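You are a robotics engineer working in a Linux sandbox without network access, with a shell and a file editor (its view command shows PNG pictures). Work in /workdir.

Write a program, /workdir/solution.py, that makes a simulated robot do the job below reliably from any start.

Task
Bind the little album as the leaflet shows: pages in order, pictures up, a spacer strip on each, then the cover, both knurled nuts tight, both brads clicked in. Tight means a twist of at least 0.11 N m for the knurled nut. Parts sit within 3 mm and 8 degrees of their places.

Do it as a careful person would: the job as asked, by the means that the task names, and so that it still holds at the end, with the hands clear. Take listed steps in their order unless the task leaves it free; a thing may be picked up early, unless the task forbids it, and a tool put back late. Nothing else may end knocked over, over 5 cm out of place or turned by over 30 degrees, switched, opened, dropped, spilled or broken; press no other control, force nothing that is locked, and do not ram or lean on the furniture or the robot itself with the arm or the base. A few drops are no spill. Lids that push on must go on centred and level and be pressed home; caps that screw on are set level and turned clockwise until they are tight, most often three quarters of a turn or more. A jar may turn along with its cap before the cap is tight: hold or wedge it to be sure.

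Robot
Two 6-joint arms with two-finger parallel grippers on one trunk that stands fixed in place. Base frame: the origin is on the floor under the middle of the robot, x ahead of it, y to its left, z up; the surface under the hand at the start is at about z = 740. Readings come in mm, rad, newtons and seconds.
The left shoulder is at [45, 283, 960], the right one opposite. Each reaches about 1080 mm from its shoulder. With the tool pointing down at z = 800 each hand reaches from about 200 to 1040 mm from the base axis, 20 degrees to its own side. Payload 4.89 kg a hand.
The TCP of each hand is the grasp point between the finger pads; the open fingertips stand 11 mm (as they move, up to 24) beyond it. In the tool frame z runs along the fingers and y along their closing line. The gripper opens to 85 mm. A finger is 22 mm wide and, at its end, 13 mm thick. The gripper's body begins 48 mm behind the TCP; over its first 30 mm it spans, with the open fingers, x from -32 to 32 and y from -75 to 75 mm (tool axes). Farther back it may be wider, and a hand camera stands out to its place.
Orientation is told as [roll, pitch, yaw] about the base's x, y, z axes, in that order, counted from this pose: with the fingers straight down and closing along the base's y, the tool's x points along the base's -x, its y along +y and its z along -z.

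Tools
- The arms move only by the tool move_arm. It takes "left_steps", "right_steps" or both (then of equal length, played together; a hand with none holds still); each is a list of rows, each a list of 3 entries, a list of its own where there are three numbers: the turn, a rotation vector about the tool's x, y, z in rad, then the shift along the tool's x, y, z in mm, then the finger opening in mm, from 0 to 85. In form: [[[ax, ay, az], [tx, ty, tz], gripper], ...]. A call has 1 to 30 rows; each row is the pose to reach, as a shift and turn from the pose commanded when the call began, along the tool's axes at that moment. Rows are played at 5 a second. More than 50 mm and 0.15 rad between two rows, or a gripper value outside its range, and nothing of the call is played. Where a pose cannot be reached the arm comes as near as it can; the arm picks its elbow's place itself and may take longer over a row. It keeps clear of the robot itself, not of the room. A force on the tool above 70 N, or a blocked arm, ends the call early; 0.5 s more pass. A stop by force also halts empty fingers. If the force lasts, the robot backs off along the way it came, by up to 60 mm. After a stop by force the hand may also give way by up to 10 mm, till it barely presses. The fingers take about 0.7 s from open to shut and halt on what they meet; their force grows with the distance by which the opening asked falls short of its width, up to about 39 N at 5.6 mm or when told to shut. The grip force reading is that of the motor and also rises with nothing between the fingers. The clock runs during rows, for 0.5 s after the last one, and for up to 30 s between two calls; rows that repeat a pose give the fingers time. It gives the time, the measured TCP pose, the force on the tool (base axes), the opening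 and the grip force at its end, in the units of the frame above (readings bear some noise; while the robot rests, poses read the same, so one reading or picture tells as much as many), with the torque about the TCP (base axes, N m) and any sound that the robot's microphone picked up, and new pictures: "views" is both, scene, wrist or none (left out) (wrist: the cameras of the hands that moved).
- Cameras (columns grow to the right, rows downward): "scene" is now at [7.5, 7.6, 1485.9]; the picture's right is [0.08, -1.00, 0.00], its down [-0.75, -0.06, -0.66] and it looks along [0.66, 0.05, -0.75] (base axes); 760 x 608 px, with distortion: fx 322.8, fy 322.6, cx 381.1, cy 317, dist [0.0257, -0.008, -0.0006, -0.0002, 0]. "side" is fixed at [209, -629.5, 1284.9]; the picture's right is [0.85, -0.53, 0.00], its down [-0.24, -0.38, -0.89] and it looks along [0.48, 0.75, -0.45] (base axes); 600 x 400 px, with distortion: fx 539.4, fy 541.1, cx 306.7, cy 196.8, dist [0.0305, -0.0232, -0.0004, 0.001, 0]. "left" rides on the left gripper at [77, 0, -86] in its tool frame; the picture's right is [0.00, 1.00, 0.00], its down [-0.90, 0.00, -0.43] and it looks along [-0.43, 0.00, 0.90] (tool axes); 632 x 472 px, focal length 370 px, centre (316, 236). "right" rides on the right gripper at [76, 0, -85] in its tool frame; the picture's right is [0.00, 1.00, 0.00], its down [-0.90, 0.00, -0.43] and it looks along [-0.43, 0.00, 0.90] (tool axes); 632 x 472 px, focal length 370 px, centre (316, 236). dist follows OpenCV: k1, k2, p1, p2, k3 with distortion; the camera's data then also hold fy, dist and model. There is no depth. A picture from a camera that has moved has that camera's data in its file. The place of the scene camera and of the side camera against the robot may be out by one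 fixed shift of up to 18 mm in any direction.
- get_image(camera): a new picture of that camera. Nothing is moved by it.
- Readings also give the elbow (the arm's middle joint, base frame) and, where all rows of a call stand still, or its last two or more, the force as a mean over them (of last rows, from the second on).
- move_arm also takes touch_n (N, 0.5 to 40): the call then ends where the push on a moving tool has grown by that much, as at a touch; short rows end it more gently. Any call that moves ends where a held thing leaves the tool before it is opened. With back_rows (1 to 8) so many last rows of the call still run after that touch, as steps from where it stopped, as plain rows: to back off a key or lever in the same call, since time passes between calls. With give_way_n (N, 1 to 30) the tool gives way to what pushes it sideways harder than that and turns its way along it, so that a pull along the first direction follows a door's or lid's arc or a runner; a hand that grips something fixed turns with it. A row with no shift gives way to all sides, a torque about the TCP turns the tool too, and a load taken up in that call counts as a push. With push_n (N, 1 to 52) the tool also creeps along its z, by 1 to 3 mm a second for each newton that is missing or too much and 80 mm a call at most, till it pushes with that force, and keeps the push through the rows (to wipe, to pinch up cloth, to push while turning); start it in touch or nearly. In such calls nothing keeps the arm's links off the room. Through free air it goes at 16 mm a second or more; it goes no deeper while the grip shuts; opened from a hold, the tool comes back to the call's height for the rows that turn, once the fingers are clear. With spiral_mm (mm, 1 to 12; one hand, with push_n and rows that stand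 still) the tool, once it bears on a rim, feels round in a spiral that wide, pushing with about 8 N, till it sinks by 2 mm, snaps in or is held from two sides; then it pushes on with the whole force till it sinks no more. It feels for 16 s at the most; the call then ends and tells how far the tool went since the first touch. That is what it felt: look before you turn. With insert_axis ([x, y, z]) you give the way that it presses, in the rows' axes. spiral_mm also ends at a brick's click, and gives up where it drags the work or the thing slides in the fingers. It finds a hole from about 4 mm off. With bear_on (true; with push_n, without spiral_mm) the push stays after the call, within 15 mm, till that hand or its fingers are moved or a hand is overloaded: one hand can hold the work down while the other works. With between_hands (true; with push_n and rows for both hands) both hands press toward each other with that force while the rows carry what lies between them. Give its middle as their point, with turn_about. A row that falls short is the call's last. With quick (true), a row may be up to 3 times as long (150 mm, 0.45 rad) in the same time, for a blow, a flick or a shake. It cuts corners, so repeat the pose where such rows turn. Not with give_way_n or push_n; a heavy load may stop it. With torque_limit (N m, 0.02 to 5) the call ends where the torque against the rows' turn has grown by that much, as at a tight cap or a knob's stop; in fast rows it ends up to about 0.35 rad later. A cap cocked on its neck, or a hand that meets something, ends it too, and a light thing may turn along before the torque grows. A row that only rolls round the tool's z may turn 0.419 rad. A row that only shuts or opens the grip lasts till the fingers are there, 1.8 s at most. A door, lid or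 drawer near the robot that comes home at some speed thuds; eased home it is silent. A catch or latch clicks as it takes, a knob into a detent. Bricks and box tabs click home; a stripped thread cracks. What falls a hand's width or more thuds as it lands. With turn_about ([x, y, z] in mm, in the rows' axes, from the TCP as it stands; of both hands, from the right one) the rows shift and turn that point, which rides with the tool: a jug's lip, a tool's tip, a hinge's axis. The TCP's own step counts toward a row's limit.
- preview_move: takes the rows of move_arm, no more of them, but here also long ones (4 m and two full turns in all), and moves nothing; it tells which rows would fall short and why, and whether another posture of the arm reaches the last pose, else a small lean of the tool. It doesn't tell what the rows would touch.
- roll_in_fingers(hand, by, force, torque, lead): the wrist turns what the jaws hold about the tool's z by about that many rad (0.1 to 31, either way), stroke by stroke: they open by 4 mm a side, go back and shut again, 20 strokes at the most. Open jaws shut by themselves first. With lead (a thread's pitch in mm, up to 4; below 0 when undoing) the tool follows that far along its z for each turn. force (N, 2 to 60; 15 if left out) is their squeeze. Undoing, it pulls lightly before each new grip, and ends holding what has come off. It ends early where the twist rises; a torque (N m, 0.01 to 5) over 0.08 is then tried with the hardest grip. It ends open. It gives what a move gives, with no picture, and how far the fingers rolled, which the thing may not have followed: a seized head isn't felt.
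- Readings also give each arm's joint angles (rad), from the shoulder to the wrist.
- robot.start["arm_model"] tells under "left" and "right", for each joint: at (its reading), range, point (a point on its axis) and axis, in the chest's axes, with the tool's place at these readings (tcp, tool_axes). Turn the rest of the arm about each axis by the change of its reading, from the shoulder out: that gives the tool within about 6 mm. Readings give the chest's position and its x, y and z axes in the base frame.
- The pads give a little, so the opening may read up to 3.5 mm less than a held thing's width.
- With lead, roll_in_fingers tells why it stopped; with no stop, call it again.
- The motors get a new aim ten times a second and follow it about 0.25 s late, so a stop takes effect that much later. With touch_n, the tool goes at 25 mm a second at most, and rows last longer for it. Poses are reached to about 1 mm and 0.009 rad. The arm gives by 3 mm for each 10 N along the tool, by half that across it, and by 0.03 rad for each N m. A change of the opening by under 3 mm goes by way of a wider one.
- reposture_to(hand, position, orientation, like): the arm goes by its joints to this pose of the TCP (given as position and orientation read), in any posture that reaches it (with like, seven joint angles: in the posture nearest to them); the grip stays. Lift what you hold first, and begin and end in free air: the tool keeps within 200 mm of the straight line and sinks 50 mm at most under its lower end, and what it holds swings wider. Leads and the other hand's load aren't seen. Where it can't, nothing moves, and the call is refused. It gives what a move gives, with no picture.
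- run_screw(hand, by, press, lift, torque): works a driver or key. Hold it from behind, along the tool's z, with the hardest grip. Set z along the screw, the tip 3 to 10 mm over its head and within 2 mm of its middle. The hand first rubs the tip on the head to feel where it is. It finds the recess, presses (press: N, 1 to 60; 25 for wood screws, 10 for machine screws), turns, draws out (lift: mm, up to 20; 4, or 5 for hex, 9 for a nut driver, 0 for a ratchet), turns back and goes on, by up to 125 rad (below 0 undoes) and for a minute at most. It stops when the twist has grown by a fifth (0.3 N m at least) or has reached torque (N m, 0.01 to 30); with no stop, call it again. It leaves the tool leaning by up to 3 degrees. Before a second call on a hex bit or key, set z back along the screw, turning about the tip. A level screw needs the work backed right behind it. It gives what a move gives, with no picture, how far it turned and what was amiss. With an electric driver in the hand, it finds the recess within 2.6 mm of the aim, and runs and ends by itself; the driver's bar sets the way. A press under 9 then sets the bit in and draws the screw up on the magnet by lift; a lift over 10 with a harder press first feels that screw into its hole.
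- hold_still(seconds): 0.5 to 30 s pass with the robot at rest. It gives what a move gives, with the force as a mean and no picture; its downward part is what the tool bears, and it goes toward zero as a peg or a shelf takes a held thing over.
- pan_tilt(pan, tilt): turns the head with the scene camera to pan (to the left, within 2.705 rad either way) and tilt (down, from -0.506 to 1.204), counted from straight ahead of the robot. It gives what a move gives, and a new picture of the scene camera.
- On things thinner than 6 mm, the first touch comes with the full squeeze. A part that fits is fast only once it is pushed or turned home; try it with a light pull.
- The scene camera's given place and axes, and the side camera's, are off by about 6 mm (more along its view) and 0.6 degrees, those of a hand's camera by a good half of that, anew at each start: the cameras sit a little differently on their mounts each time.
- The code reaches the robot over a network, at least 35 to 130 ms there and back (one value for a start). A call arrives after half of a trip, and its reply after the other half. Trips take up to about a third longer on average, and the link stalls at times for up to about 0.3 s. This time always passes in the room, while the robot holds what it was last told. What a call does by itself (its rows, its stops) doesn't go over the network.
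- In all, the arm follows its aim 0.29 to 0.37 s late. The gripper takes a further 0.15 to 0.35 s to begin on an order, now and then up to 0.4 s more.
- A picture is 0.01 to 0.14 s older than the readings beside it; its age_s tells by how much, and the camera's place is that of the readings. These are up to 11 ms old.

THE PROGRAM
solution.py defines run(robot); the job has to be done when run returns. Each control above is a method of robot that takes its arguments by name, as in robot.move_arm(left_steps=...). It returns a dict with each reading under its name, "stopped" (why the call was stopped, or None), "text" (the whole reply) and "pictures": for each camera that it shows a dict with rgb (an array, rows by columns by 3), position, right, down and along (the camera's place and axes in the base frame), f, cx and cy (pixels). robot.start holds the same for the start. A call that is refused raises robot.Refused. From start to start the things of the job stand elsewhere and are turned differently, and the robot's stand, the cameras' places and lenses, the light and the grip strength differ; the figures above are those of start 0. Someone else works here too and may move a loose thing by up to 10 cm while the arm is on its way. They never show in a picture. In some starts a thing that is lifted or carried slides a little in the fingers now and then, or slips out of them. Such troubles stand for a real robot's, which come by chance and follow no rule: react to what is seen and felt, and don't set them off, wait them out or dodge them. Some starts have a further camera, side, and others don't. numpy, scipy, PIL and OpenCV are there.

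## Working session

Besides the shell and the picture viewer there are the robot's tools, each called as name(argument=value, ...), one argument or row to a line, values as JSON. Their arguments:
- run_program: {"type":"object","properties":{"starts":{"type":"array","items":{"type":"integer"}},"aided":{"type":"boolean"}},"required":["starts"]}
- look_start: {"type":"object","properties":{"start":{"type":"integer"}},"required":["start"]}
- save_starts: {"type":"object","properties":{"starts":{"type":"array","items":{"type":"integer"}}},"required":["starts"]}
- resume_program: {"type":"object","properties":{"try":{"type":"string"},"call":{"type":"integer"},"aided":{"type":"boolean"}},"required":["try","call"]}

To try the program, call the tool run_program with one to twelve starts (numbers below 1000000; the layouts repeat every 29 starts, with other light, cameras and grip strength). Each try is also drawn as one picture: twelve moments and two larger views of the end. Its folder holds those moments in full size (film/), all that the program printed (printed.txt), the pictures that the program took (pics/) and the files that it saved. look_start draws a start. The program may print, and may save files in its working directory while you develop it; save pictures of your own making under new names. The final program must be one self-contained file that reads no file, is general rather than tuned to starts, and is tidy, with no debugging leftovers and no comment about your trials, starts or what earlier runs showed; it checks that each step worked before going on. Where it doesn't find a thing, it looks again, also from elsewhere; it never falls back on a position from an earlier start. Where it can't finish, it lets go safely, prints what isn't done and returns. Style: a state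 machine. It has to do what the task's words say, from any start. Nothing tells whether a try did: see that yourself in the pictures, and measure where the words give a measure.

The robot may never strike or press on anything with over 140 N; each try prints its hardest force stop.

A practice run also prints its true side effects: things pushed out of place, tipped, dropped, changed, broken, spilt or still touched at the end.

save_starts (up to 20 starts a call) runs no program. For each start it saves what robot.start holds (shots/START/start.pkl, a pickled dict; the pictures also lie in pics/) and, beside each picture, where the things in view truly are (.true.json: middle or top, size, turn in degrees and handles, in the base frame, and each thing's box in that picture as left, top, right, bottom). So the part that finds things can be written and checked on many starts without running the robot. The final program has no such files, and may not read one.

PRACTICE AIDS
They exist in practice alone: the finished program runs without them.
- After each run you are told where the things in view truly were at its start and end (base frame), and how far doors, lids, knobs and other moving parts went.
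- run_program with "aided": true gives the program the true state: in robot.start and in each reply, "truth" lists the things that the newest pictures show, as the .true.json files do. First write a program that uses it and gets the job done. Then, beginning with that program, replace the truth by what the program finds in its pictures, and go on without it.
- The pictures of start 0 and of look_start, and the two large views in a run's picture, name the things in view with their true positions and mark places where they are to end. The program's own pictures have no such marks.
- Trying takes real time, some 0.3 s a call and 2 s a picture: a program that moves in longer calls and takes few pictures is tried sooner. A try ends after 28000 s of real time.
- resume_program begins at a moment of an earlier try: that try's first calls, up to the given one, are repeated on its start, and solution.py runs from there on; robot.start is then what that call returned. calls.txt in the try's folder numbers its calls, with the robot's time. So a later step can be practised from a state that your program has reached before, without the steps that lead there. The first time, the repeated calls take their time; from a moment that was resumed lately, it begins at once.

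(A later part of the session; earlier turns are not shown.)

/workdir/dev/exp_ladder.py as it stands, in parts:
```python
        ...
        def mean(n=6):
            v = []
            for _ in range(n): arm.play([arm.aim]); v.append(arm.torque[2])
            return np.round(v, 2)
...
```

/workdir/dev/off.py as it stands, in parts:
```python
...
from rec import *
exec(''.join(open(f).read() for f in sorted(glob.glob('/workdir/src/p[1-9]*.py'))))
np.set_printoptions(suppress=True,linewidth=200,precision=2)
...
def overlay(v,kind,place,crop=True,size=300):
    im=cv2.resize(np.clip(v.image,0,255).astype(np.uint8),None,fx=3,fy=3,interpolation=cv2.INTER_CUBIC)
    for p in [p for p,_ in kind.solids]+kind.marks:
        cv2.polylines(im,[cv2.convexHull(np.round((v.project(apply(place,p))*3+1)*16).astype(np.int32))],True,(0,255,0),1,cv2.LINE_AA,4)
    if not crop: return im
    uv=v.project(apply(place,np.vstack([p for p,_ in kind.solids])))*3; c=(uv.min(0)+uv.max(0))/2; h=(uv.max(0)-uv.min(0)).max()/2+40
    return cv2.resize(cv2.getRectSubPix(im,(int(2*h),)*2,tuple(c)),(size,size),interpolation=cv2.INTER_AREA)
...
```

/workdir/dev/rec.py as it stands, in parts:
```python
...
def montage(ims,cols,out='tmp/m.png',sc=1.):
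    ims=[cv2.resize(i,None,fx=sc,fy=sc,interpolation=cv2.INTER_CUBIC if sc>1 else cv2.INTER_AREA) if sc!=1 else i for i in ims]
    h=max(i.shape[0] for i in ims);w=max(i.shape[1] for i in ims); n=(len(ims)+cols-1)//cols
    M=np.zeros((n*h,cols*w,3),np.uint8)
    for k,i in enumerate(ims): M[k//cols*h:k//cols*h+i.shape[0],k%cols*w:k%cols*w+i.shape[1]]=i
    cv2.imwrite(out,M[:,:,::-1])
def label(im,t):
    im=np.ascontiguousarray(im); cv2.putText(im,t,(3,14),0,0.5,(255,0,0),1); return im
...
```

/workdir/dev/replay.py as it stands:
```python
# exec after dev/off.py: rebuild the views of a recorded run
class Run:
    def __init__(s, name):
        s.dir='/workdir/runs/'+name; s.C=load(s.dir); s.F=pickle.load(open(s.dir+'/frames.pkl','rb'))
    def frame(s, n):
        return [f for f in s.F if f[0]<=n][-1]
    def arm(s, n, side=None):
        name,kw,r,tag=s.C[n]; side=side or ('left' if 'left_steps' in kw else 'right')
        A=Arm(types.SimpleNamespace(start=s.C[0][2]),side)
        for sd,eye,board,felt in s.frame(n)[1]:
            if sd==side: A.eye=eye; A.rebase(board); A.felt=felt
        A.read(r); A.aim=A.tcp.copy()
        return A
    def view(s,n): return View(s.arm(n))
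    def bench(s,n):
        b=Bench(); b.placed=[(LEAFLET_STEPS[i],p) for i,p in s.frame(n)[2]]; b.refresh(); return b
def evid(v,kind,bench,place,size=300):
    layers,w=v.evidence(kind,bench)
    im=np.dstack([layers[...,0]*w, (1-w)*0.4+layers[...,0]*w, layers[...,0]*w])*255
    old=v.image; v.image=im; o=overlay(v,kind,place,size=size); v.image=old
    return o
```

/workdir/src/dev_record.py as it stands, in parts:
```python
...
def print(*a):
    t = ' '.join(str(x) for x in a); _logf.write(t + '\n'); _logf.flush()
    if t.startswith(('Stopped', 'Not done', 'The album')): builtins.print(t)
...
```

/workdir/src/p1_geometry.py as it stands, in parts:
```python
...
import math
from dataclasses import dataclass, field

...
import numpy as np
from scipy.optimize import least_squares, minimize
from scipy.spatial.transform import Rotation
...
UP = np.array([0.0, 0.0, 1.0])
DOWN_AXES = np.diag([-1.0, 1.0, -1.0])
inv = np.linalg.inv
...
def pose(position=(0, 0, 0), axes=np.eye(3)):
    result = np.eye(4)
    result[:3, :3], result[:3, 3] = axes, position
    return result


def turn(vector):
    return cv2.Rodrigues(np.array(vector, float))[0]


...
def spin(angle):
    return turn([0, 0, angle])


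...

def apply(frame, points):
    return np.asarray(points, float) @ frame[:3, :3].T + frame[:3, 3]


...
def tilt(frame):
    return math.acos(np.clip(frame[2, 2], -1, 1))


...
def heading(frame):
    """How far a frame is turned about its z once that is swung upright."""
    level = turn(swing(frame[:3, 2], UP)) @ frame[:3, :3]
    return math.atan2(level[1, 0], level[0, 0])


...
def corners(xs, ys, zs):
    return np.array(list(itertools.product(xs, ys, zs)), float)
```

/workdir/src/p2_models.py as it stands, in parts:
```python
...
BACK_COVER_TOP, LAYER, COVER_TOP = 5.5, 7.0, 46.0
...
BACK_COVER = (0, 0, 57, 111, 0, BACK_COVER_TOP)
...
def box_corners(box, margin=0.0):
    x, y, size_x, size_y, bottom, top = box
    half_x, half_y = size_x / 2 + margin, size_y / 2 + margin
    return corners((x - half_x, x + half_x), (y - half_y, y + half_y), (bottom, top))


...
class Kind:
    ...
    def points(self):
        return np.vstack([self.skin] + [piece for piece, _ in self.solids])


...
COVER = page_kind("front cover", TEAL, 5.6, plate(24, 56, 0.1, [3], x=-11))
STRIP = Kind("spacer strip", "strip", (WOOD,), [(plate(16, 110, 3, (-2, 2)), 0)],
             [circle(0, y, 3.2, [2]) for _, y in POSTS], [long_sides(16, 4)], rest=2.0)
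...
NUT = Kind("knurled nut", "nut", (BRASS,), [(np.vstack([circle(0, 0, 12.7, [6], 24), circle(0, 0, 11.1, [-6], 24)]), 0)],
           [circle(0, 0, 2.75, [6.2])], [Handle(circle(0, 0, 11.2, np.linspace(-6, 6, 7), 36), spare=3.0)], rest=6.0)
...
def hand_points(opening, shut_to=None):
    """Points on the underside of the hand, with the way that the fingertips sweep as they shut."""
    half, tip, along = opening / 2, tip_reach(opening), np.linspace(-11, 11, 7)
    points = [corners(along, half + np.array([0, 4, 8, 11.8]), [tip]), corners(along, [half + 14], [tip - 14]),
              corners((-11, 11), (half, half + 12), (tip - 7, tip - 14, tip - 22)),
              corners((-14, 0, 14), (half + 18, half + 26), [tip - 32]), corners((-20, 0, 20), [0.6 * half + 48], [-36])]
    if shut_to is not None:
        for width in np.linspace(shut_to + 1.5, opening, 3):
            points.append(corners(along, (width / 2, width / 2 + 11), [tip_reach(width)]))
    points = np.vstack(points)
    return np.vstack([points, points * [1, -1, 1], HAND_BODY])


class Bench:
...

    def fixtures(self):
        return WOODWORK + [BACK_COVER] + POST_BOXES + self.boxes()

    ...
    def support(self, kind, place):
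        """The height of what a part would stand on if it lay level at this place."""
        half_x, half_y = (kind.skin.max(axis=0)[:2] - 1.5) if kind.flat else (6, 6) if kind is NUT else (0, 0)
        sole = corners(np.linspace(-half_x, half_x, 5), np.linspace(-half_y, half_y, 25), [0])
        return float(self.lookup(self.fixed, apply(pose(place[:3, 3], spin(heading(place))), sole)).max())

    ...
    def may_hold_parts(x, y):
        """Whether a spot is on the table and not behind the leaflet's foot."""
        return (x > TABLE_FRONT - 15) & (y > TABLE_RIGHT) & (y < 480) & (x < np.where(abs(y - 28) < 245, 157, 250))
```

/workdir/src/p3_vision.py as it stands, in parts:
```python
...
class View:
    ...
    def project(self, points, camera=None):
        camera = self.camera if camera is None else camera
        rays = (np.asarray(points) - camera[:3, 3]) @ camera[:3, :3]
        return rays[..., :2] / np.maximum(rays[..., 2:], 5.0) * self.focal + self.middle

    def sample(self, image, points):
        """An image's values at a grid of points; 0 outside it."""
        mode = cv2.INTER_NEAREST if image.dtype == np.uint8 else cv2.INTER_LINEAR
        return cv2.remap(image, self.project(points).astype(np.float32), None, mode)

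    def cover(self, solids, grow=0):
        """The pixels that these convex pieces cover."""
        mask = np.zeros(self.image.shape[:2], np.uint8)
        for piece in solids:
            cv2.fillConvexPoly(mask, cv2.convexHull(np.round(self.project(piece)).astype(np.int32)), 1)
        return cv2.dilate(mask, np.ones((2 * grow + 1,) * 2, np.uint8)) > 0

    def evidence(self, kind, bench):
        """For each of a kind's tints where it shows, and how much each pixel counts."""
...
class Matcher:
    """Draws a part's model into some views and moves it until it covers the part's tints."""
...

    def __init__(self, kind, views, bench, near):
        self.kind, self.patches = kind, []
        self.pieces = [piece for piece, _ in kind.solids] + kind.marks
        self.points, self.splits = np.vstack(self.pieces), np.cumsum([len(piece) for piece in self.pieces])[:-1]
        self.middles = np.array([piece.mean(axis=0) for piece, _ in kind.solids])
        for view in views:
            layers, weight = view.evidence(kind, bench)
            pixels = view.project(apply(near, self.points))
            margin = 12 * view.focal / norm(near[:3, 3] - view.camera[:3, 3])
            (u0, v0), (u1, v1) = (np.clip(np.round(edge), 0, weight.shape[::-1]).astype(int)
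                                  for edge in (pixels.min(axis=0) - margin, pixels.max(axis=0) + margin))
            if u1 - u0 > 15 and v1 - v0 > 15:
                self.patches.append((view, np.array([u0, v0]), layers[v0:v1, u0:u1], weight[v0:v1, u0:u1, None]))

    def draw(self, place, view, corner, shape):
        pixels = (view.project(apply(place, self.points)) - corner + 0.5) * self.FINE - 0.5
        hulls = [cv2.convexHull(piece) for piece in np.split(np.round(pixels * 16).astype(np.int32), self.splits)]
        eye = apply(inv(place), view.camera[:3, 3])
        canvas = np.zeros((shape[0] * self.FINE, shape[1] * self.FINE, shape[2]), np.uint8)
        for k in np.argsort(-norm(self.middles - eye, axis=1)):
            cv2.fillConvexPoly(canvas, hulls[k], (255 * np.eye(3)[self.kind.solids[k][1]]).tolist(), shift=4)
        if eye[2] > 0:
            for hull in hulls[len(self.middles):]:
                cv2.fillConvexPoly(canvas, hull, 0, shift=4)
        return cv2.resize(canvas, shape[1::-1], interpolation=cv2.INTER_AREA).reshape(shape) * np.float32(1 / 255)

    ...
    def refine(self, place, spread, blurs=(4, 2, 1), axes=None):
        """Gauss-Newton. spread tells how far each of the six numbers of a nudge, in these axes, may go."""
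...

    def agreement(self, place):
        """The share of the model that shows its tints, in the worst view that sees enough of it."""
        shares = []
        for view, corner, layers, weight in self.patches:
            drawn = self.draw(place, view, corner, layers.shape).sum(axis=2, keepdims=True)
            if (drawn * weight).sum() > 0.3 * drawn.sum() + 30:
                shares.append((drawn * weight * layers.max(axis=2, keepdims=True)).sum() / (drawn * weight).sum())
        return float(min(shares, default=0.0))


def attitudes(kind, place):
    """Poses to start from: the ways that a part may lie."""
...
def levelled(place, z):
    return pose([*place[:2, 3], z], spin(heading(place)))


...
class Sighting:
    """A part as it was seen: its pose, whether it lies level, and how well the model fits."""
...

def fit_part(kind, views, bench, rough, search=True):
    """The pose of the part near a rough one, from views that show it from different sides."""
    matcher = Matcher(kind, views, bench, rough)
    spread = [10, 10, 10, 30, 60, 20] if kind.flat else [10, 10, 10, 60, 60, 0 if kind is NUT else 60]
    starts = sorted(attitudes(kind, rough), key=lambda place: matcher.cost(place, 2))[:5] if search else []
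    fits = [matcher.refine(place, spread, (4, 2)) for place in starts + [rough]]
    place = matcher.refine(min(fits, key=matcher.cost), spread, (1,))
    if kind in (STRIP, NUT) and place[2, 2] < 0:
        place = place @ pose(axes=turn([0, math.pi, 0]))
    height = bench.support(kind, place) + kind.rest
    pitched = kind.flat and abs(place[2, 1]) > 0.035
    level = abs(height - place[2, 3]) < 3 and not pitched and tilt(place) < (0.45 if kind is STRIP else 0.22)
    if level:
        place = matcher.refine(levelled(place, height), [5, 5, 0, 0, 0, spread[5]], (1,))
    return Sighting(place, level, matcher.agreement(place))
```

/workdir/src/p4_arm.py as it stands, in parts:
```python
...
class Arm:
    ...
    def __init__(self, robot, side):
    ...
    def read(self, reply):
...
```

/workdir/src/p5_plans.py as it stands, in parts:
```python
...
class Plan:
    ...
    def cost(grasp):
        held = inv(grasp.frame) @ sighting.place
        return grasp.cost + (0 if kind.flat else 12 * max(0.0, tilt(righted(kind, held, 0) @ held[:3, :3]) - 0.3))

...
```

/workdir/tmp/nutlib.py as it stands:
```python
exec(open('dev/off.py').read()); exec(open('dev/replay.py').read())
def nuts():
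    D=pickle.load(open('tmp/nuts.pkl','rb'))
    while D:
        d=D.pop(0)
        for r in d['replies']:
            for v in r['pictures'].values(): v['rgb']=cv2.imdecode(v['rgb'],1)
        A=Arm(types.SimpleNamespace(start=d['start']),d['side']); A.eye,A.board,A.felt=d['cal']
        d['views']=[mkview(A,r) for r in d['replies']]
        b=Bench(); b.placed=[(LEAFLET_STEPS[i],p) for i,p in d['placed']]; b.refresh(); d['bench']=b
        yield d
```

View /workdir/tmp/m.png

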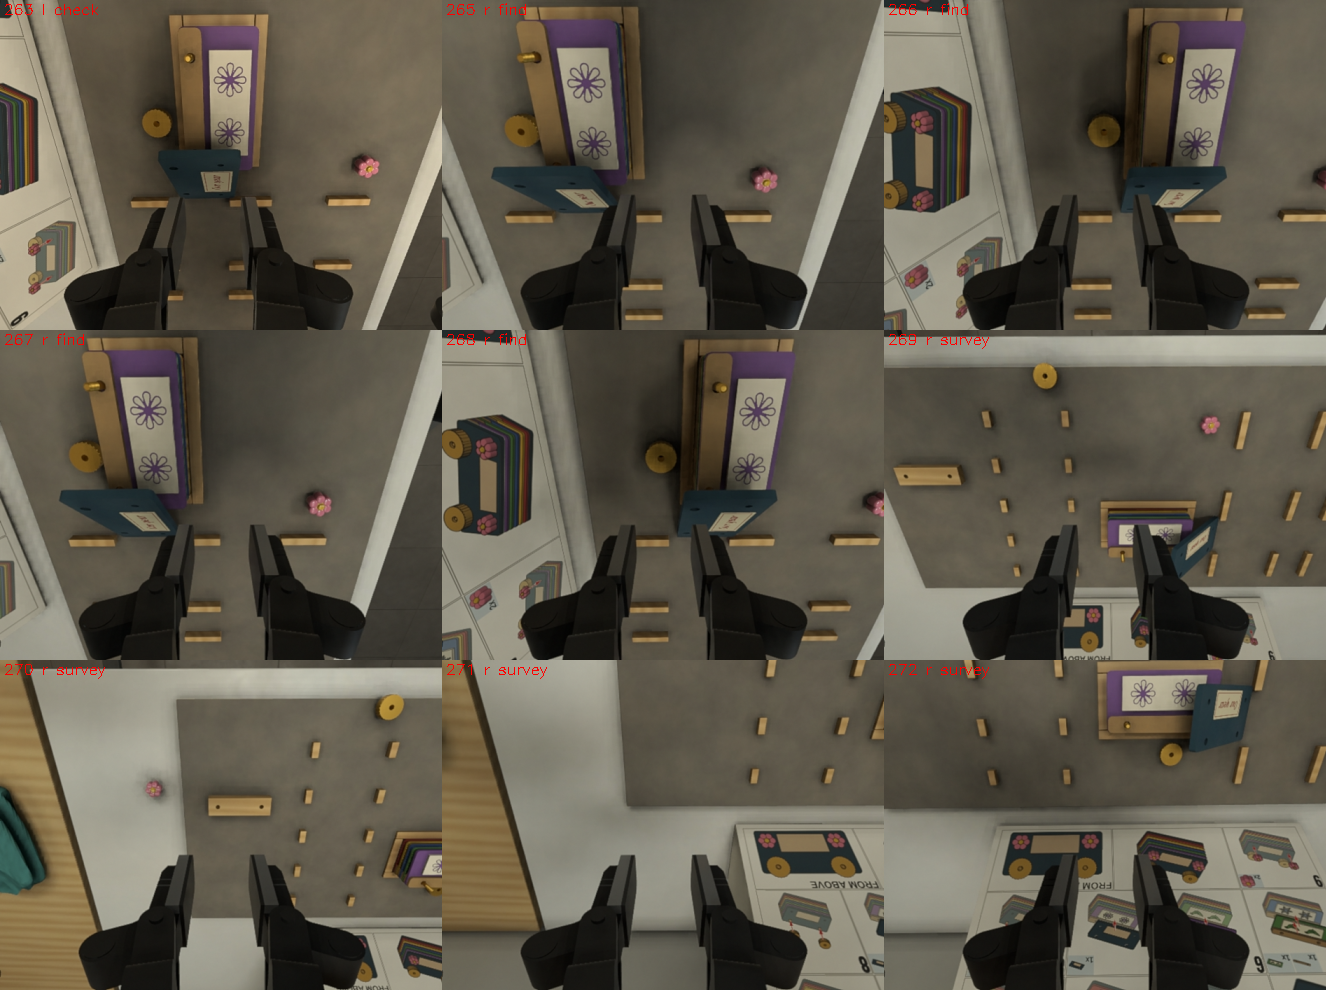

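```bash
cd /workdir; for f in runs/0{16,17,18,20,21,22,23}*/log.txt; do awk -v f=$(basename $(dirname $f)) '/^THREAD/{p=1; s=f} /^(TIGHTEN|FIND|SET_ASIDE)/{if(p) print s; p=0} p&&/^   #/&&/touch_n|push_n/{match($0,/\[[-0-9., ]+\]/); s=s" "(($0~/push_n/)?"@":"")substr($0,RSTART,RLENGTH)(($0~/stopped/)?"T":"-")}' $f; done 2>/dev/null | awk '{printf "%s; ", $0} END{print ""}' | fold -w 220; ls runs/018_start33 runs/018_start33/pics | tail -22 | tr '\n' ' '; tail -30 runs/018_start33/log.txt | cut -c1-200
```

```text
017_start58 [752.5, 68.9, 834.5]T @[750.6, 70.2, 827.2]T; 017_start58 [751.7, 142.8, 824.8]-; 017_start65 [652.7, -32.1, 827.5]T; 017_start65 [652.1, 39.1, 827.6]T; 017_start74 [698.9, 13.4, 827.9]T; 017_start74 [696.9, 
86.2, 834.7]T @[697.3, 85.4, 827.5]T; 017_start79 [651.9, -82.9, 827.3]T; 017_start79 [652.2, -10.7, 828.3]T; 017_start81 [701.8, -31.1, 834.1]T @[701.9, -31.7, 826.8]T; 017_start81 [703.4, -30.6, 825.7]-; 018_start29 [7
51.0, 68.8, 826.9]T; 018_start29 [749.2, 141.9, 834.0]T @[749.6, 142.0, 827.0]T; 018_start30 [852.2, -132.6, 827.9]-; 018_start30 [854.3, -60.8, 834.0]T @[852.0, -59.2, 826.6]T; 018_start32 [752.8, 18.1, 833.7]T @[751.3,
 18.5, 827.1]T; 018_start32 [753.1, 90.2, 827.8]T; 018_start33 [654.2, -130.2, 827.5]T; 018_start33 [655.0, -59.3, 833.8]T @[655.5, -60.4, 827.9]T; 018_start40 [701.8, -30.3, 827.7]-; 018_start40 [702.0, 41.6, 827.3]-; 0
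18_start44 [652.3, -128.8, 833.4]T @[653.3, -128.4, 827.7]T; 018_start44 [650.1, -57.9, 828.0]T; 018_start77 [803.5, -8.7, 827.9]T; 018_start77 [803.2, -82.3, 827.4]T; 020_start33 [650.3, -132.0, 827.8]T; 020_start33 [65
0.2, -57.0, 834.4]T @[649.7, -57.9, 827.4]T; 020_start41 [701.2, -81.9, 827.0]T; 020_start41 [701.1, -9.8, 827.1]T; 020_start44 [652.4, -130.9, 834.1]T @[653.7, -133.3, 827.5]T; 020_start44 [650.8, -60.1, 828.0]T; 020_st
art51 [850.6, 17.8, 833.5]T @[853.8, 19.5, 826.7]-; 020_start51 [852.0, 90.0, 832.3]T @[850.6, 89.5, 827.4]-; 021_start31 [851.5, -31.7, 827.9]T; 021_start31 [850.8, 40.4, 827.2]T; 021_start35 [702.2, 91.8, 828.0]T; 021_
start35 [702.7, 19.3, 824.7]-; 021_start42 [750.2, 137.5, 827.1]T; 021_start42 [748.8, 64.8, 827.2]-; 021_start43 [700.1, -61.4, 834.3]T @[701.4, -62.0, 827.3]T; 022_start42 [752.3, 69.1, 834.4]T @[750.2, 61.7, 831.2]T [
750.3, 61.7, 831.1]T @[747.0, 58.2, 830.3]- [747.1, 58.2, 830.3]T @[744.4, 58.5, 819.7]T; 023_start35 [701.3, 20.6, 827.5]T; 023_start35 [702.4, 92.8, 827.5]T; 023_start39 [751.0, -32.7, 827.6]T; 023_start39 [752.2, 39.2
, 832.7]T @[751.7, 39.5, 830.4]- [752.7, 39.1, 830.3]T @[750.8, 37.9, 828.1]-; 023_start42 [753.8, 68.9, 827.4]-; 023_start42 [753.3, 140.7, 827.1]-; 
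runs/018_start33: calls.txt film.png frames.pkl log.txt printed.txt solution.py    #474 t1142 l n6 g28 {'views': 'wrist'} [749.6, 75.3, 979.7] [0.0, 0.004, -0.689] w 27.8 0.1 F [-0.6, -0.2, 0.9] Tz 0.02 
 * survey daisy brad [(0.68, array([ 160.5, -260.5]))]
FIND daisy brad #475
   #475 t1147 l n12 g28  [428.3, 340.5, 969.9] [0.004, 0.0, 0.007] w 27.8 0.0 F [0.3, 0.7, 0.2] Tz -0.01 
   #476 t1150 r n13 g28 {'views': 'wrist'} [830.8, -298.2, 949.6] [0.002, 0.005, 0.005] w 28.1 0.1 F [-0.1, 0.1, 0.1] Tz 0.01 
   #477 t1151 r n1 g28  [831.4, -298.3, 950.5] [0.002, 0.003, 0.004] w 28.1 0.1 F [-0.4, 0.9, 0.2] Tz 0.01 
   #478 t1154 r n13 g28 {'views': 'wrist'} [828.3, -410.3, 836.2] [0.002, 0.003, 0.004] w 28.1 0.0 F [-0.6, 0.6, -0.6] Tz 0.0 
 * seen daisy brad at [ 161.07 -259.4    -1.64] yaw 0.08 tilt 0.47 level False agr 0.49
FIND daisy brad #479
SURVEY daisy brad #479
   #479 t1156 r n1 g28  [827.9, -411.4, 848.6] [0.002, 0.005, 0.004] w 28.1 0.0 F [0.7, -0.1, -0.2] Tz -0.01 
   #480 t1159 r n11 g28 {'views': 'wrist'} [594.8, -155.0, 979.9] [0.0, -0.002, 0.003] w 28.1 0.0 F [0.4, -0.5, -0.7] Tz -0.01 
   #481 t1162 r n8 g28 {'views': 'wrist'} [598.2, -403.2, 981.7] [0.002, 0.0, 0.003] w 28.1 0.1 F [-0.1, -0.6, -1.2] Tz 0.02 
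   #482 t1164 r n6 g28 {'views': 'wrist'} [794.8, -404.8, 979.7] [0.0, 0.0, 0.003] w 28.1 0.1 F [0.1, 0.2, -0.1] Tz -0.02 
   #483 t1166 r n8 g28 {'views': 'wrist'} [794.8, -153.8, 981.4] [0.0, 0.0, 0.003] w 28.1 0.2 F [0.4, 0.3, 0.3] Tz 0.01 
   #484 t1170 r n15 g28  [435.3, -537.4, 968.3] [0.002, -0.002, 0.003] w 28.1 0.0 F [-0.7, -0.2, -0.8] Tz 0.04 
   #485 t1172 l n8 g28 {'views': 'wrist'} [597.7, 138.3, 979.7] [0.004, -0.002, 0.009] w 27.8 0.0 F [-0.7, 0.7, 0.9] Tz -0.01 
   #486 t1175 l n7 g28 {'views': 'wrist'} [800.7, 138.5, 981.1] [0.002, 0.0, 0.007] w 27.8 0.0 F [-0.7, -0.1, 0.7] Tz -0.02 
 * survey daisy brad [(0.56, array([ 160.5, -260.5]))]
FIND daisy brad #487
   #487 t1180 l n12 g28  [428.5, 342.5, 969.4] [0.002, -0.003, 0.009] w 27.8 0.1 F [-0.4, 0.1, 0.0] Tz 0.0 
   #488 t1184 r n13 g28 {'views': 'wrist'} [826.5, -299.3, 953.1] [0.0, 0.0, 0.003] w 28.1 0.0 F [0.2, -0.7, -0.4] Tz 0.0 
   #489 t1187 r n12 g28 {'views': 'wrist'} [831.2, -408.7, 836.2] [0.0, 0.0, 0.003] w 28.1 0.0 F [-0.5, -0.3, 0.8] Tz 0.0 
FIND daisy brad #490
SURVEY daisy brad #490
Stopped in SURVEY: no daisy brad was found
GIVE_UP daisy brad #490
Not done: daisy brad
   #490 t1190 r n12 g28  [435.5, -535.6, 969.3] [0.002, -0.002, 0.003] w 28.1 0.1 F [-0.3, 0.7, 0.2] Tz -0.01 
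cpu 97.874056171ls: cannot access 'runs/018_start33/pics': No such file or directory
```

```bash
cd /workdir; grep -h "brad" runs/020_start33/log.txt | grep " \* " | cut -c1-200; grep -n "seen daisy" -B3 runs/020_start33/log.txt | cut -c1-130; python dev/brief.py 017_start58 017_start81 | grep -i "knurl\|==" | cut -c1-250; grep -A22 "^THREAD" runs/017_start58/log.txt | tail -23 | cut -c1-170
```

```text
 * survey daisy brad [(1.0, array([-180. , -332.5])), (1.0, array([ 123., -262.]))]
 * seen daisy brad at [-179.85 -333.25   10.  ] yaw 0.82 tilt 0.00 level True agr 0.88
 * brad True -0.000
 * check daisy brad -0.400 [ 1.53 -0.15] 0.000 0.861
 * seen daisy brad at [ 124.04 -262.05   10.  ] yaw 1.08 tilt 0.00 level True agr 0.87
 * brad True 0.100
 * check daisy brad -0.400 [0.77 0.03] 0.000 0.858
710-FIND daisy brad #451
711-   #451 t1079 r n13 g28 {'views': 'wrist'} [485.7, -371.1, 846.6] [0.002, -0.002, 0.002] w 28.0 0.0 F [-0.3, -0.4, -1.2] Tz 0.
712-   #452 t1080 r n4 g28 {'views': 'wrist'} [485.5, -482.6, 847.8] [0.002, -0.002, 0.004] w 28.0 0.0 F [0.6, 0.4, 0.0] Tz -0.03 
713: * seen daisy brad at [-179.85 -333.25   10.  ] yaw 0.82 tilt 0.00 level True agr 0.88
--
742-FIND daisy brad #469
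743-   #469 t1121 r n13 g28 {'views': 'wrist'} [786.8, -300.8, 874.6] [0.005, 0.002, 0.0] w 28.0 0.1 F [0.3, 0.2, -0.1] Tz 0.03 
744-   #470 t1123 r n6 g28 {'views': 'wrist'} [787.5, -409.0, 848.8] [-0.002, 0.0, 0.001] w 28.0 0.1 F [-0.8, 0.6, 0.3] Tz -0.02 
745: * seen daisy brad at [ 124.04 -262.05   10.  ] yaw 1.08 tilt 0.00 level True agr 0.87
== 017_start58
#299 knurle: F SURVEY F P C Th @Ti K (1.000 [2.35 0.88] 0.000 0.997) 
#366 knurle: F P C Th Ti F ~0.64 F SURVEY F ~0.38 F SURVEY F ~0.47 F SURVEY F ~0.55 F SURVEY F ~0.19 F SURVEY Stopped in SURVEY: no knurled nut was found GIVEUP cpu 99.75942728199999 
== 017_start81
#219 knurle: F SURVEY F P F P C Th @Ti K (12.300 [ 0.62 -6.17] 0.000 0.987) F ~0.09 P ASIDE F F P C Th Ti F ~0.33 F SURVEY F F ~0.36 F SURVEY F ~0.38 F F SURVEY F ~0.36 F F SURVEY Stopped in SURVEY: no knurled nut was found GIVEUP cpu 79.166843163 
THREAD knurled nut #377
   #377 t887 r n6 g14 {'touch_n': 4} [751.7, 142.8, 824.8] [-0.002, 0.004, 0.271] w 23.0 26.7 F [-0.4, -0.4, -0.6] Tz -0.02 
   #378 t889 r n7 g14 {'torque_limit': 0.07} [751.6, 143.4, 825.4] [-0.002, 0.002, -2.316] w 23.0 27.3 F [-0.2, 0.6, -0.5] Tz 0.03 
   #379 t890 r n1 g30  [751.5, 143.4, 825.3] [-0.002, 0.002, -2.316] w 29.8 0.1 F [1.4, -0.3, -0.2] Tz -0.02 
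TIGHTEN knurled nut #380
   #380 t894 r n15 g30  [750.7, 142.4, 825.5] [-0.002, 0.0, -2.897] w 29.8 0.1 F [0.3, -0.3, -0.3] Tz -0.02 
   #381 t895 r n2 g30  [751.1, 142.8, 824.4] [-0.004, -0.002, -2.902] w 29.8 0.1 F [-0.5, 0.4, 0.2] Tz 0.02 
   #382 t896 r n2 g30  [750.1, 141.4, 822.9] [-0.004, -0.002, -2.902] w 29.8 0.1 F [-0.2, 0.4, 0.7] Tz 0.0 
   #383 t897 r n1 g14  [750.1, 141.6, 822.9] [0.005, -0.002, -2.902] w 13.9 0.1 F [0.1, -0.9, 0.4] Tz 0.01 
   #384 t898 r n1 g31  [750.2, 141.6, 823.0] [0.005, -0.002, -2.902] w 30.9 0.1 F [0.1, 0.1, -0.5] Tz 0.02 
FIND knurled nut #385
   #385 t900 r n2 g28  [750.1, 141.2, 839.0] [0.005, -0.002, -2.902] w 27.8 0.0 F [0.0, 0.3, 0.6] Tz -0.01 
   #386 t906 r n27 g28 {'views': 'wrist'} [770.2, 182.7, 902.6] [0.125, -0.155, 0.0] w 27.8 0.0 F [0.0, -0.3, 0.2] Tz 0.03 
   #387 t908 r n4 g28 {'views': 'wrist'} [789.0, 85.5, 893.1] [0.0, -0.002, 0.012] w 27.8 0.0 F [0.4, -0.4, -0.5] Tz -0.01 
 * seen knurled nut at [21.5  33.35 11.86] yaw -1.05 tilt 0.64 level False agr 0.97
PLAN knurled nut #388
FIND knurled nut #388
SURVEY knurled nut #388
   #388 t911 r n7 g28 {'views': 'wrist'} [602.3, 41.6, 987.6] [0.0, -0.003, 0.012] w 27.8 0.1 F [0.4, -0.4, 1.0] Tz 0.04 
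   #389 t914 r n8 g28 {'views': 'wrist'} [606.5, -206.1, 986.3] [0.0, -0.002, 0.012] w 27.8 0.1 F [-0.1, 0.1, -0.9] Tz 0.02 
   #390 t916 r n7 g28 {'views': 'wrist'} [806.4, -205.9, 986.8] [-0.002, 0.0, 0.012] w 27.8 0.2 F [-0.1, -0.1, 0.7] Tz 0.0 
   #391 t918 r n8 g28 {'views': 'wrist'} [794.1, 35.4, 985.9] [0.026, -0.04, 0.01] w 27.8 0.2 F [0.6, 0.0, 0.3] Tz -0.03 
   #392 t922 r n13 g28  [535.8, -336.5, 967.8] [0.002, -0.005, 0.014] w 27.8 0.1 F [0.3, 0.6, 0.6] Tz -0.03 
```

```bash
cd /workdir; python -c "
import cv2; im=cv2.imread('runs/018_start33/film.png'); print(im.shape); h=im.shape[0]; cv2.imwrite('tmp/m.png',im[int(h*0.55):])"; grep -n "daisy" runs/018_start33/log.txt | grep " \* " | cut -c1-150; python dev/brief.py 018_start33 | tail -3 | cut -c1-300
```

```text
(1000, 1280, 3)
520: * survey daisy brad [(1.0, array([-174. , -335.5])), (0.97, array([ 159. , -260.5]))]
683: * seen daisy brad at [-173.57 -335.45    9.32] yaw 1.81 tilt 0.50 level False agr 0.94
709: * check daisy brad -0.500 [ 0.67 -0.14] 0.000 0.859
723: * survey daisy brad [(0.76, array([ 160.5, -259. ]))]
737: * survey daisy brad [(0.68, array([ 153., -262.]))]
752: * survey daisy brad [(0.68, array([ 160.5, -260.5]))]
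758: * seen daisy brad at [ 161.07 -259.4    -1.64] yaw 0.08 tilt 0.47 level False agr 0.49
769: * survey daisy brad [(0.56, array([ 160.5, -260.5]))]
#370 knurle: F P C Th @Ti K (-0.100 [ 0.65 -0.29] 0.000 0.991) 
#428 daisy: F ~0.50 P C Cl @<snap#438> K (-0.500 [ 0.67 -0.14] 0.000 0.859) 
#445 daisy: F F SURVEY F F SURVEY F F SURVEY F ~0.47 F SURVEY F F SURVEY Stopped in SURVEY: no daisy brad was found GIVEUP cpu 97.874056171 
```

View /workdir/tmp/m.png

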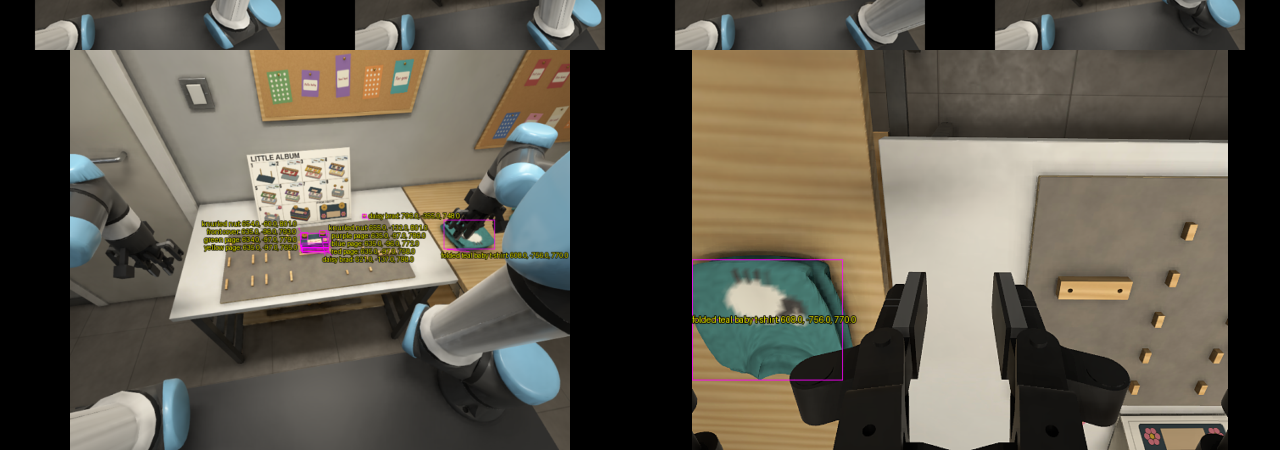

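```bash
cd /workdir; mkdir -p dev/bak1; cp src/*.py dev/bak1/; cat > tmp/ed1.py <<'E'
import re
def sub(f, old, new, count=1):
    s=open(f).read()
    assert s.count(old)>=1, (f, old)
    assert count!=1 or s.count(old)==1, (f, old, s.count(old))
    open(f,'w').write(s.replace(old,new))
P1,P2,P3,P4,P5,P6=['/workdir/src/'+n for n in ('p1_geometry.py','p2_models.py','p3_vision.py','p4_arm.py','p5_plans.py','p6_job.py')]
E
cat > tmp/e1.py <<'E'
exec(open('tmp/ed1.py').read())
sub(P1,'''def apply(frame, points):''','''def flipped(frame):
    return frame @ pose(axes=DOWN_AXES)


def apply(frame, points):''')
sub(P2,'''              corners((-14, 0, 14), (half + 18, half + 26), [tip - 32]), corners((-20, 0, 20), [0.6 * half + 48], [-36])]''',
'''              corners((-14, 0, 14), (half + 18, half + 26), [tip - 32]), corners((-20, 0, 20), [0.6 * half + 48], [-36]),
              corners((-19.5, -15, 15, 19.5), (half + 2, half + 8, half + 14), [tip - 38])]''')
sub(P2,'''    def fixtures(self):''','''    def album(self):
        """The album so far, as one box."""
        return (*BACK_COVER[:5], max([BACK_COVER_TOP] + [place[2, 3] + kind.rest for kind, place in self.placed if kind.flat]))

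    def off_album(self, point):
        """The level way from the album's outline to a point that is lower than its top; zero for other points."""
        low, high = box_corners(self.album())[[0, -1]]
        return (point - np.clip(point, low, high))[:2] * (point[2] < high[2])

    def album_may_hide(self, point, eye):
        way = self.off_album(point)
        return way.any() and (way * self.off_album(eye * [1, 1, 0]) <= 0).all()

    def fixtures(self):''')
sub(P3,'''    def __init__(self, kind, views, bench, near):
        self.kind''','''    def __init__(self, kind, views, bench, near, room=12):
        self.kind''')
sub(P3,'''            pixels = view.project(apply(near, self.points))
            margin = 12 * view.focal''','''            if bench.album_may_hide(near[:3, 3], view.camera[:3, 3]):
                weight = weight * ~view.cover([box_corners(bench.album(), 0.5)])
            pixels = view.project(apply(near, self.points))
            margin = room * view.focal''')
sub(P3,'''    def draw(self, place, view, corner, shape):
''','''    def draw(self, place, view, corner, shape):
        if self.kind is NUT and place[2, 2] < 0:
            place = flipped(place)
''')
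sub(P3,'''    def agreement(self, place):
        """The share of the model that shows its tints, in the worst view that sees enough of it."""''','''    def agreement(self, place, unseen=0.0):
        """The share of the model that shows its tints, in the worst view that sees enough of it; unseen if none does."""''')
sub(P3,'min(shares, default=0.0)','min(shares, default=unseen)')
s=open(P3).read(); i=s.index('def fit_part(')
open(P3,'w').write(s[:i]+'''def shows_collar(views, place):
    """Whether a nut's upper face bears the collar of its underside, whose wall shows as a dark arc."""
    darkness = []
    for view in views:
        eye = apply(inv(place), view.camera[:3, 3])
        rays = math.atan2(eye[1], eye[0]) + np.linspace(-0.7, 0.7, 9)
        grid = np.array([[[r * math.cos(ray), r * math.sin(ray), 5.0] for r in np.arange(2, 11.1, 0.25)] for ray in rays])
        light = view.sample(view.image[..., 0], apply(place, grid))
        dip = 1 - (light + 1) / (cv2.morphologyEx(light, cv2.MORPH_CLOSE, np.ones((1, 15))) + 1)
        darkness.append(np.median(dip[:, 8:-8].max(axis=1)))
    return max(darkness) > 0.2


def fit_part(kind, views, bench, rough, top=UP):
    """The pose of the part near a rough one, from views that show it from different sides.

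    top is the way that the top of a nut is believed to face, should it stand on its rim."""
    matcher = Matcher(kind, views, bench, rough)
    spread = [10, 10, 10, 30, 60, 20] if kind.flat else [10, 10, 10, 60, 60, 0 if kind is NUT else 60]
    starts = sorted(attitudes(kind, rough), key=lambda place: matcher.cost(place, 2))[:5]
    fits = [matcher.refine(place, spread, (4, 2)) for place in starts + [rough]]
    place = matcher.refine(min(fits, key=matcher.cost), spread, (1,))
    if kind in (STRIP, NUT) and place[2, 2] < 0:
        place = flipped(place)
    inverted = kind is NUT and (shows_collar(views, place) if tilt(place) < 1.1 else place[:3, 2] @ top < 0)
    height = bench.support(kind, place) + kind.rest
    pitched = kind.flat and abs(place[2, 1]) > 0.035
    level = abs(height - place[2, 3]) < 3 and not pitched and tilt(place) < (0.45 if kind is STRIP or inverted else 0.22)
    if level:
        place = matcher.refine(levelled(place, height), [5, 5, 0, 0, 0, spread[5]], (1,))
    return Sighting(flipped(place) if inverted else place, level, matcher.agreement(place))


def spot_leaning(kind, views, bench, centre):
    """The rough pose of a page or strip that leans steeply near a spot, or None."""
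    across, heights = np.arange(-96, 97, 3), np.arange(-6, 85, 3)
    grid = corners(centre[0] + across, centre[1] + across, heights).reshape(-1, len(heights), 3)
    shown = bench.may_hold_parts(grid[..., 0], grid[..., 1]) * 1.0
    for view in views:
        layers, weight = view.evidence(kind, bench)
        shown *= view.sample(layers[..., 0] * weight, grid)
    lumps, _ = ndimage.label(shown.reshape(len(across), len(across), -1) > 0.5, np.ones((3, 3, 3)))
    sizes = np.bincount(lumps.ravel())[1:]
    if sizes.max(initial=0) < 150:
        return None
    middle = grid.reshape(-1, 3)[lumps.ravel() == sizes.argmax() + 1].mean(axis=0)
    matcher = Matcher(kind, views, bench, pose(middle), room=50)
    turns = [(0.4, 0, 0), (0.8, 0, 0), (1.15, 0, 0)] + [(0, 0.6, 0), (0, 1.1, 0)] * (kind is not STRIP)
    starts = [pose(middle, spin(yaw) @ turn(side * np.array(vector))) for vector in turns for side in (-1, 1)
              for yaw in np.arange(18) * math.pi / (18 if kind is STRIP else 9)]
    fits = [matcher.refine(place, [20, 20, 20, 40, 40, 40], (8, 4)) for place in sorted(starts, key=lambda place: matcher.cost(place, 4))[:8]]
    return min(fits, key=matcher.cost)
''')
sub(P1,'from scipy.optimize import least_squares, minimize','from scipy import ndimage\nfrom scipy.optimize import least_squares')
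sub(P1,'from dataclasses import dataclass, field','from dataclasses import dataclass')
E
python tmp/e1.py; grep -n "minimize\|field(" src/p*.py; cat > tmp/t24.py <<'E'
exec(open('tmp/nutlib.py').read())
for d in nuts():
    s=fit_part(NUT,d['views'],d['bench'],pose(d['seen']))
    if abs(d['tilt']-math.degrees(tilt(s.place)))>3 or s.agreement<0.9 or d['tilt']>3:
        print(d['run'],d['ns'],'tilt true',d['tilt'],'seen %.0f'%math.degrees(tilt(s.place)),s.level,'err',s.place[:3,3]-d['true'],'agr %.2f'%s.agreement,flush=True)
E
python tmp/t24.py
```

```text
018_start40 [265, 266] tilt true 29 seen 37 False err [-0.49 -0.3   1.26] agr 0.91
021_start31 [473, 474] tilt true 0 seen 0 True err [ 1.05 -0.23  0.1 ] agr 0.64
021_start31 [483, 484] tilt true 0 seen 66 False err [0.82 0.54 6.61] agr 0.68
021_start31 [493, 494] tilt true 0 seen 0 True err [ 1.13 -0.23  0.1 ] agr 0.64
021_start31 [503, 504] tilt true 0 seen 0 True err [ 0.75 -0.22  0.1 ] agr 0.84
021_start35 [491, 492] tilt true 180 seen 180 True err [-0.21 -0.1   0.2 ] agr 0.89
021_start35 [519, 520] tilt true 180 seen 180 True err [0.01 0.43 0.2 ] agr 0.91
021_start35 [530, 531] tilt true 180 seen 180 True err [-0.37  0.59 -0.5 ] agr 0.88
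021_start35 [633, 634] tilt true 180 seen 168 False err [-0.34 -0.95 -2.42] agr 0.93
021_start35 [724, 725] tilt true 180 seen 168 False err [ 0.43 -0.71 -2.07] agr 0.93
021_start35 [814, 815] tilt true 180 seen 167 False err [ 0.3  -0.96 -1.65] agr 0.93
021_start35 [903, 904] tilt true 180 seen 164 False err [ 0.01 -0.29 -1.54] agr 0.93
021_start35 [906, 907] tilt true 180 seen 168 False err [-0.   -0.29 -1.88] agr 0.94
021_start35 [996, 997] tilt true 180 seen 167 False err [ 0.29 -0.03 -1.67] agr 0.93
021_start35 [1087, 1088] tilt true 180 seen 165 False err [-0.11 -0.11 -1.8 ] agr 0.94
021_start35 [1177, 1178] tilt true 180 seen 168 False err [ 0.52 -0.34 -2.58] agr 0.94
021_start35 [1267, 1268] tilt true 180 seen 168 False err [-0.34 -0.32 -2.2 ] agr 0.94
021_start35 [1356, 1357] tilt true 180 seen 149 False err [ 1.35  0.6  -0.8 ] agr 0.94
021_start35 [1359, 1360] tilt true 180 seen 166 False err [ 0.2  -0.18 -1.5 ] agr 0.93
021_start35 [1448, 1449] tilt true 180 seen 168 False err [ 0.39 -1.01 -2.25] agr 0.94
021_start42 [325, 326] tilt true 33 seen 37 False err [-0.   -0.12  0.4 ] agr 0.97
021_start43 [531, 532] tilt true 0 seen 0 True err [0.47 0.26 0.1 ] agr 0.86
021_start43 [545, 546] tilt true 5 seen 0 True err [ 0.58 -0.06 -0.9 ] agr 0.85
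021_start43 [551, 552] tilt true 5 seen 0 True err [ 0.4  -0.11 -0.9 ] agr 0.96
021_start43 [556, 557] tilt true 5 seen 0 True err [ 0.41 -0.12 -0.9 ] agr 0.94
021_start43 [562, 563] tilt true 5 seen 0 True err [ 0.26 -0.36 -0.9 ] agr 0.95
021_start43 [568, 569] tilt true 5 seen 0 True err [ 0.52 -0.17 -0.9 ] agr 0.96
021_start43 [574, 575] tilt true 5 seen 0 True err [ 0.59 -0.1  -0.9 ] agr 0.95
021_start43 [580, 581] tilt true 5 seen 0 True err [ 0.35 -0.37 -0.9 ] agr 0.95
021_start43 [586, 587] tilt true 5 seen 0 True err [ 0.58 -0.4  -0.9 ] agr 0.93
021_start43 [592, 593] tilt true 5 seen 0 True err [ 0.45 -0.36 -0.9 ] agr 0.88
021_start43 [598, 599] tilt true 5 seen 0 True err [ 0.27 -0.21 -0.9 ] agr 0.96
021_start43 [604, 605] tilt true 5 seen 0 True err [ 0.41 -0.08 -0.9 ] agr 0.94
021_start43 [610, 611] tilt true 5 seen 0 True err [ 0.31 -0.25 -0.9 ] agr 0.93
021_start43 [616, 617] tilt true 5 seen 0 True err [ 0.29  0.18 -0.9 ] agr 0.96
022_start42 [26, 27] tilt true 0 seen 13 False err [-0.17  0.66  1.48] agr 0.95
022_start42 [51, 52] tilt true 146 seen 44 False err [-1.3   0.71 -1.81] agr 0.86
022_start42 [63, 64] tilt true 180 seen 180 True err [-0.58  0.54  0.2 ] agr 0.85
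022_start42 [73, 74] tilt true 180 seen 166 False err [ 0.23  0.85 -2.91] agr 0.91
022_start42 [84, 85] tilt true 180 seen 180 True err [0.02 0.51 0.2 ] agr 0.85
022_start42 [94, 95] tilt true 180 seen 165 False err [-0.28  0.88 -2.98] agr 0.91
022_start42 [107, 108] tilt true 180 seen 166 False err [-0.42  0.98 -2.87] agr 0.91
022_start42 [120, 121] tilt true 180 seen 165 False err [ 0.24  0.79 -2.89] agr 0.91
022_start42 [133, 134] tilt true 180 seen 180 True err [-0.48  0.49  0.2 ] agr 0.85
022_start42 [143, 144] tilt true 180 seen 180 True err [-0.39  0.03  0.2 ] agr 0.85
022_start42 [154, 155] tilt true 180 seen 180 True err [-0.46  0.03  0.2 ] agr 0.85
022_start42 [164, 165] tilt true 180 seen 166 False err [-0.27  0.93 -2.98] agr 0.91
022_start42 [175, 176] tilt true 180 seen 180 True err [-0.43  0.26  0.2 ] agr 0.84
022_start42 [185, 186] tilt true 180 seen 166 False err [ 0.14  0.86 -3.06] agr 0.91
022_start42 [195, 196] tilt true 180 seen 180 True err [-1.27  0.74  0.2 ] agr 0.85
023_start42 [299, 300] tilt true 0 seen 0 True err [0.07 0.21 0.1 ] agr 0.87
```

```bash
cd /workdir; cat > tmp/t25.py <<'E'
exec(open('dev/off.py').read()); exec(open('dev/replay.py').read())
R=Run('021_start36'); ims=[]
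for ns,c in (((265,266),(0,0,3)),((267,268),(0,0,3)),((277,278),(16,46,12)),((287,288),(26,50,12))):
    views=[R.view(n) for n in ns]; b=R.bench(ns[0]); t=time.time()
    p=spot_leaning(COVER,views,b,np.array(c,float)); t1=time.time()-t
    s=fit_part(COVER,views,b,p)
    T=[t for t in R.C[ns[0]][2]['truth'] if t['name']=='front cover'][0]
    print(ns,p[:3,3],tilt(p),heading(p),'->',s.place[:3,3],'tilt %.2f head %.2f agr %.2f'%(tilt(s.place),heading(s.place),s.agreement),'true',apply(inv(R.arm(ns[0]).board),T['centre']),T['tilt'],t1,time.time()-t)
    ims+=[overlay(v,COVER,s.place) for v in views]
montage(ims,4)
E
python tmp/t25.py
```

```text
(265, 266) [13.44 60.12 40.28] 0.7638022380034202 0.008028551754994237 -> [13.42 60.22 40.77] tilt 0.76 head -0.00 agr 0.94 true [12.87 60.66 39.7 ] 44 10.22608232498169 11.610856294631958
(267, 268) [13.46 59.87 40.43] 0.7638073220690796 0.007568952687457681 -> [13.39 60.13 40.58] tilt 0.76 head -0.00 agr 0.94 true [12.87 60.66 39.7 ] 44 10.030157089233398 11.372523307800293
(277, 278) [13.26 60.3  40.57] 0.7623160226488837 0.0013269800423351258 -> [13.28 60.15 40.67] tilt 0.76 head 0.01 agr 0.94 true [12.87 60.66 39.7 ] 44 12.082993984222412 13.67245888710022
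(287, 288) [13.33 60.23 40.52] 0.7586224847444355 0.003694987928000574 -> [13.16 60.33 40.47] tilt 0.76 head 0.01 agr 0.94 true [12.87 60.66 39.7 ] 44 11.339053630828857 13.168625831604004
```

```bash
cd /workdir; cat > tmp/t26.py <<'E'
exec(open('tmp/nutlib.py').read())
ims=[]
for d in nuts():
    if (d['run'],d['ns'][0]) in (('021_start31',473),('021_start31',483),('022_start42',51),('021_start43',531),('023_start42',299)):
        s=fit_part(NUT,d['views'],d['bench'],pose(d['seen'])); print(d['true'])
        for v in d['views']: ims+=[overlay(v,NUT,s.place,size=220),evid(v,NUT,d['bench'],s.place,size=220)]
montage(ims,4)
E
python tmp/t26.py
```

```text
[-205.1  -375.86   -3.1 ]
[-205.1  -375.86   -3.1 ]
[-123.38 -345.6     5.9 ]
[40.22 -9.39 10.8 ]
[-144.64 -423.49   -3.1 ]
```

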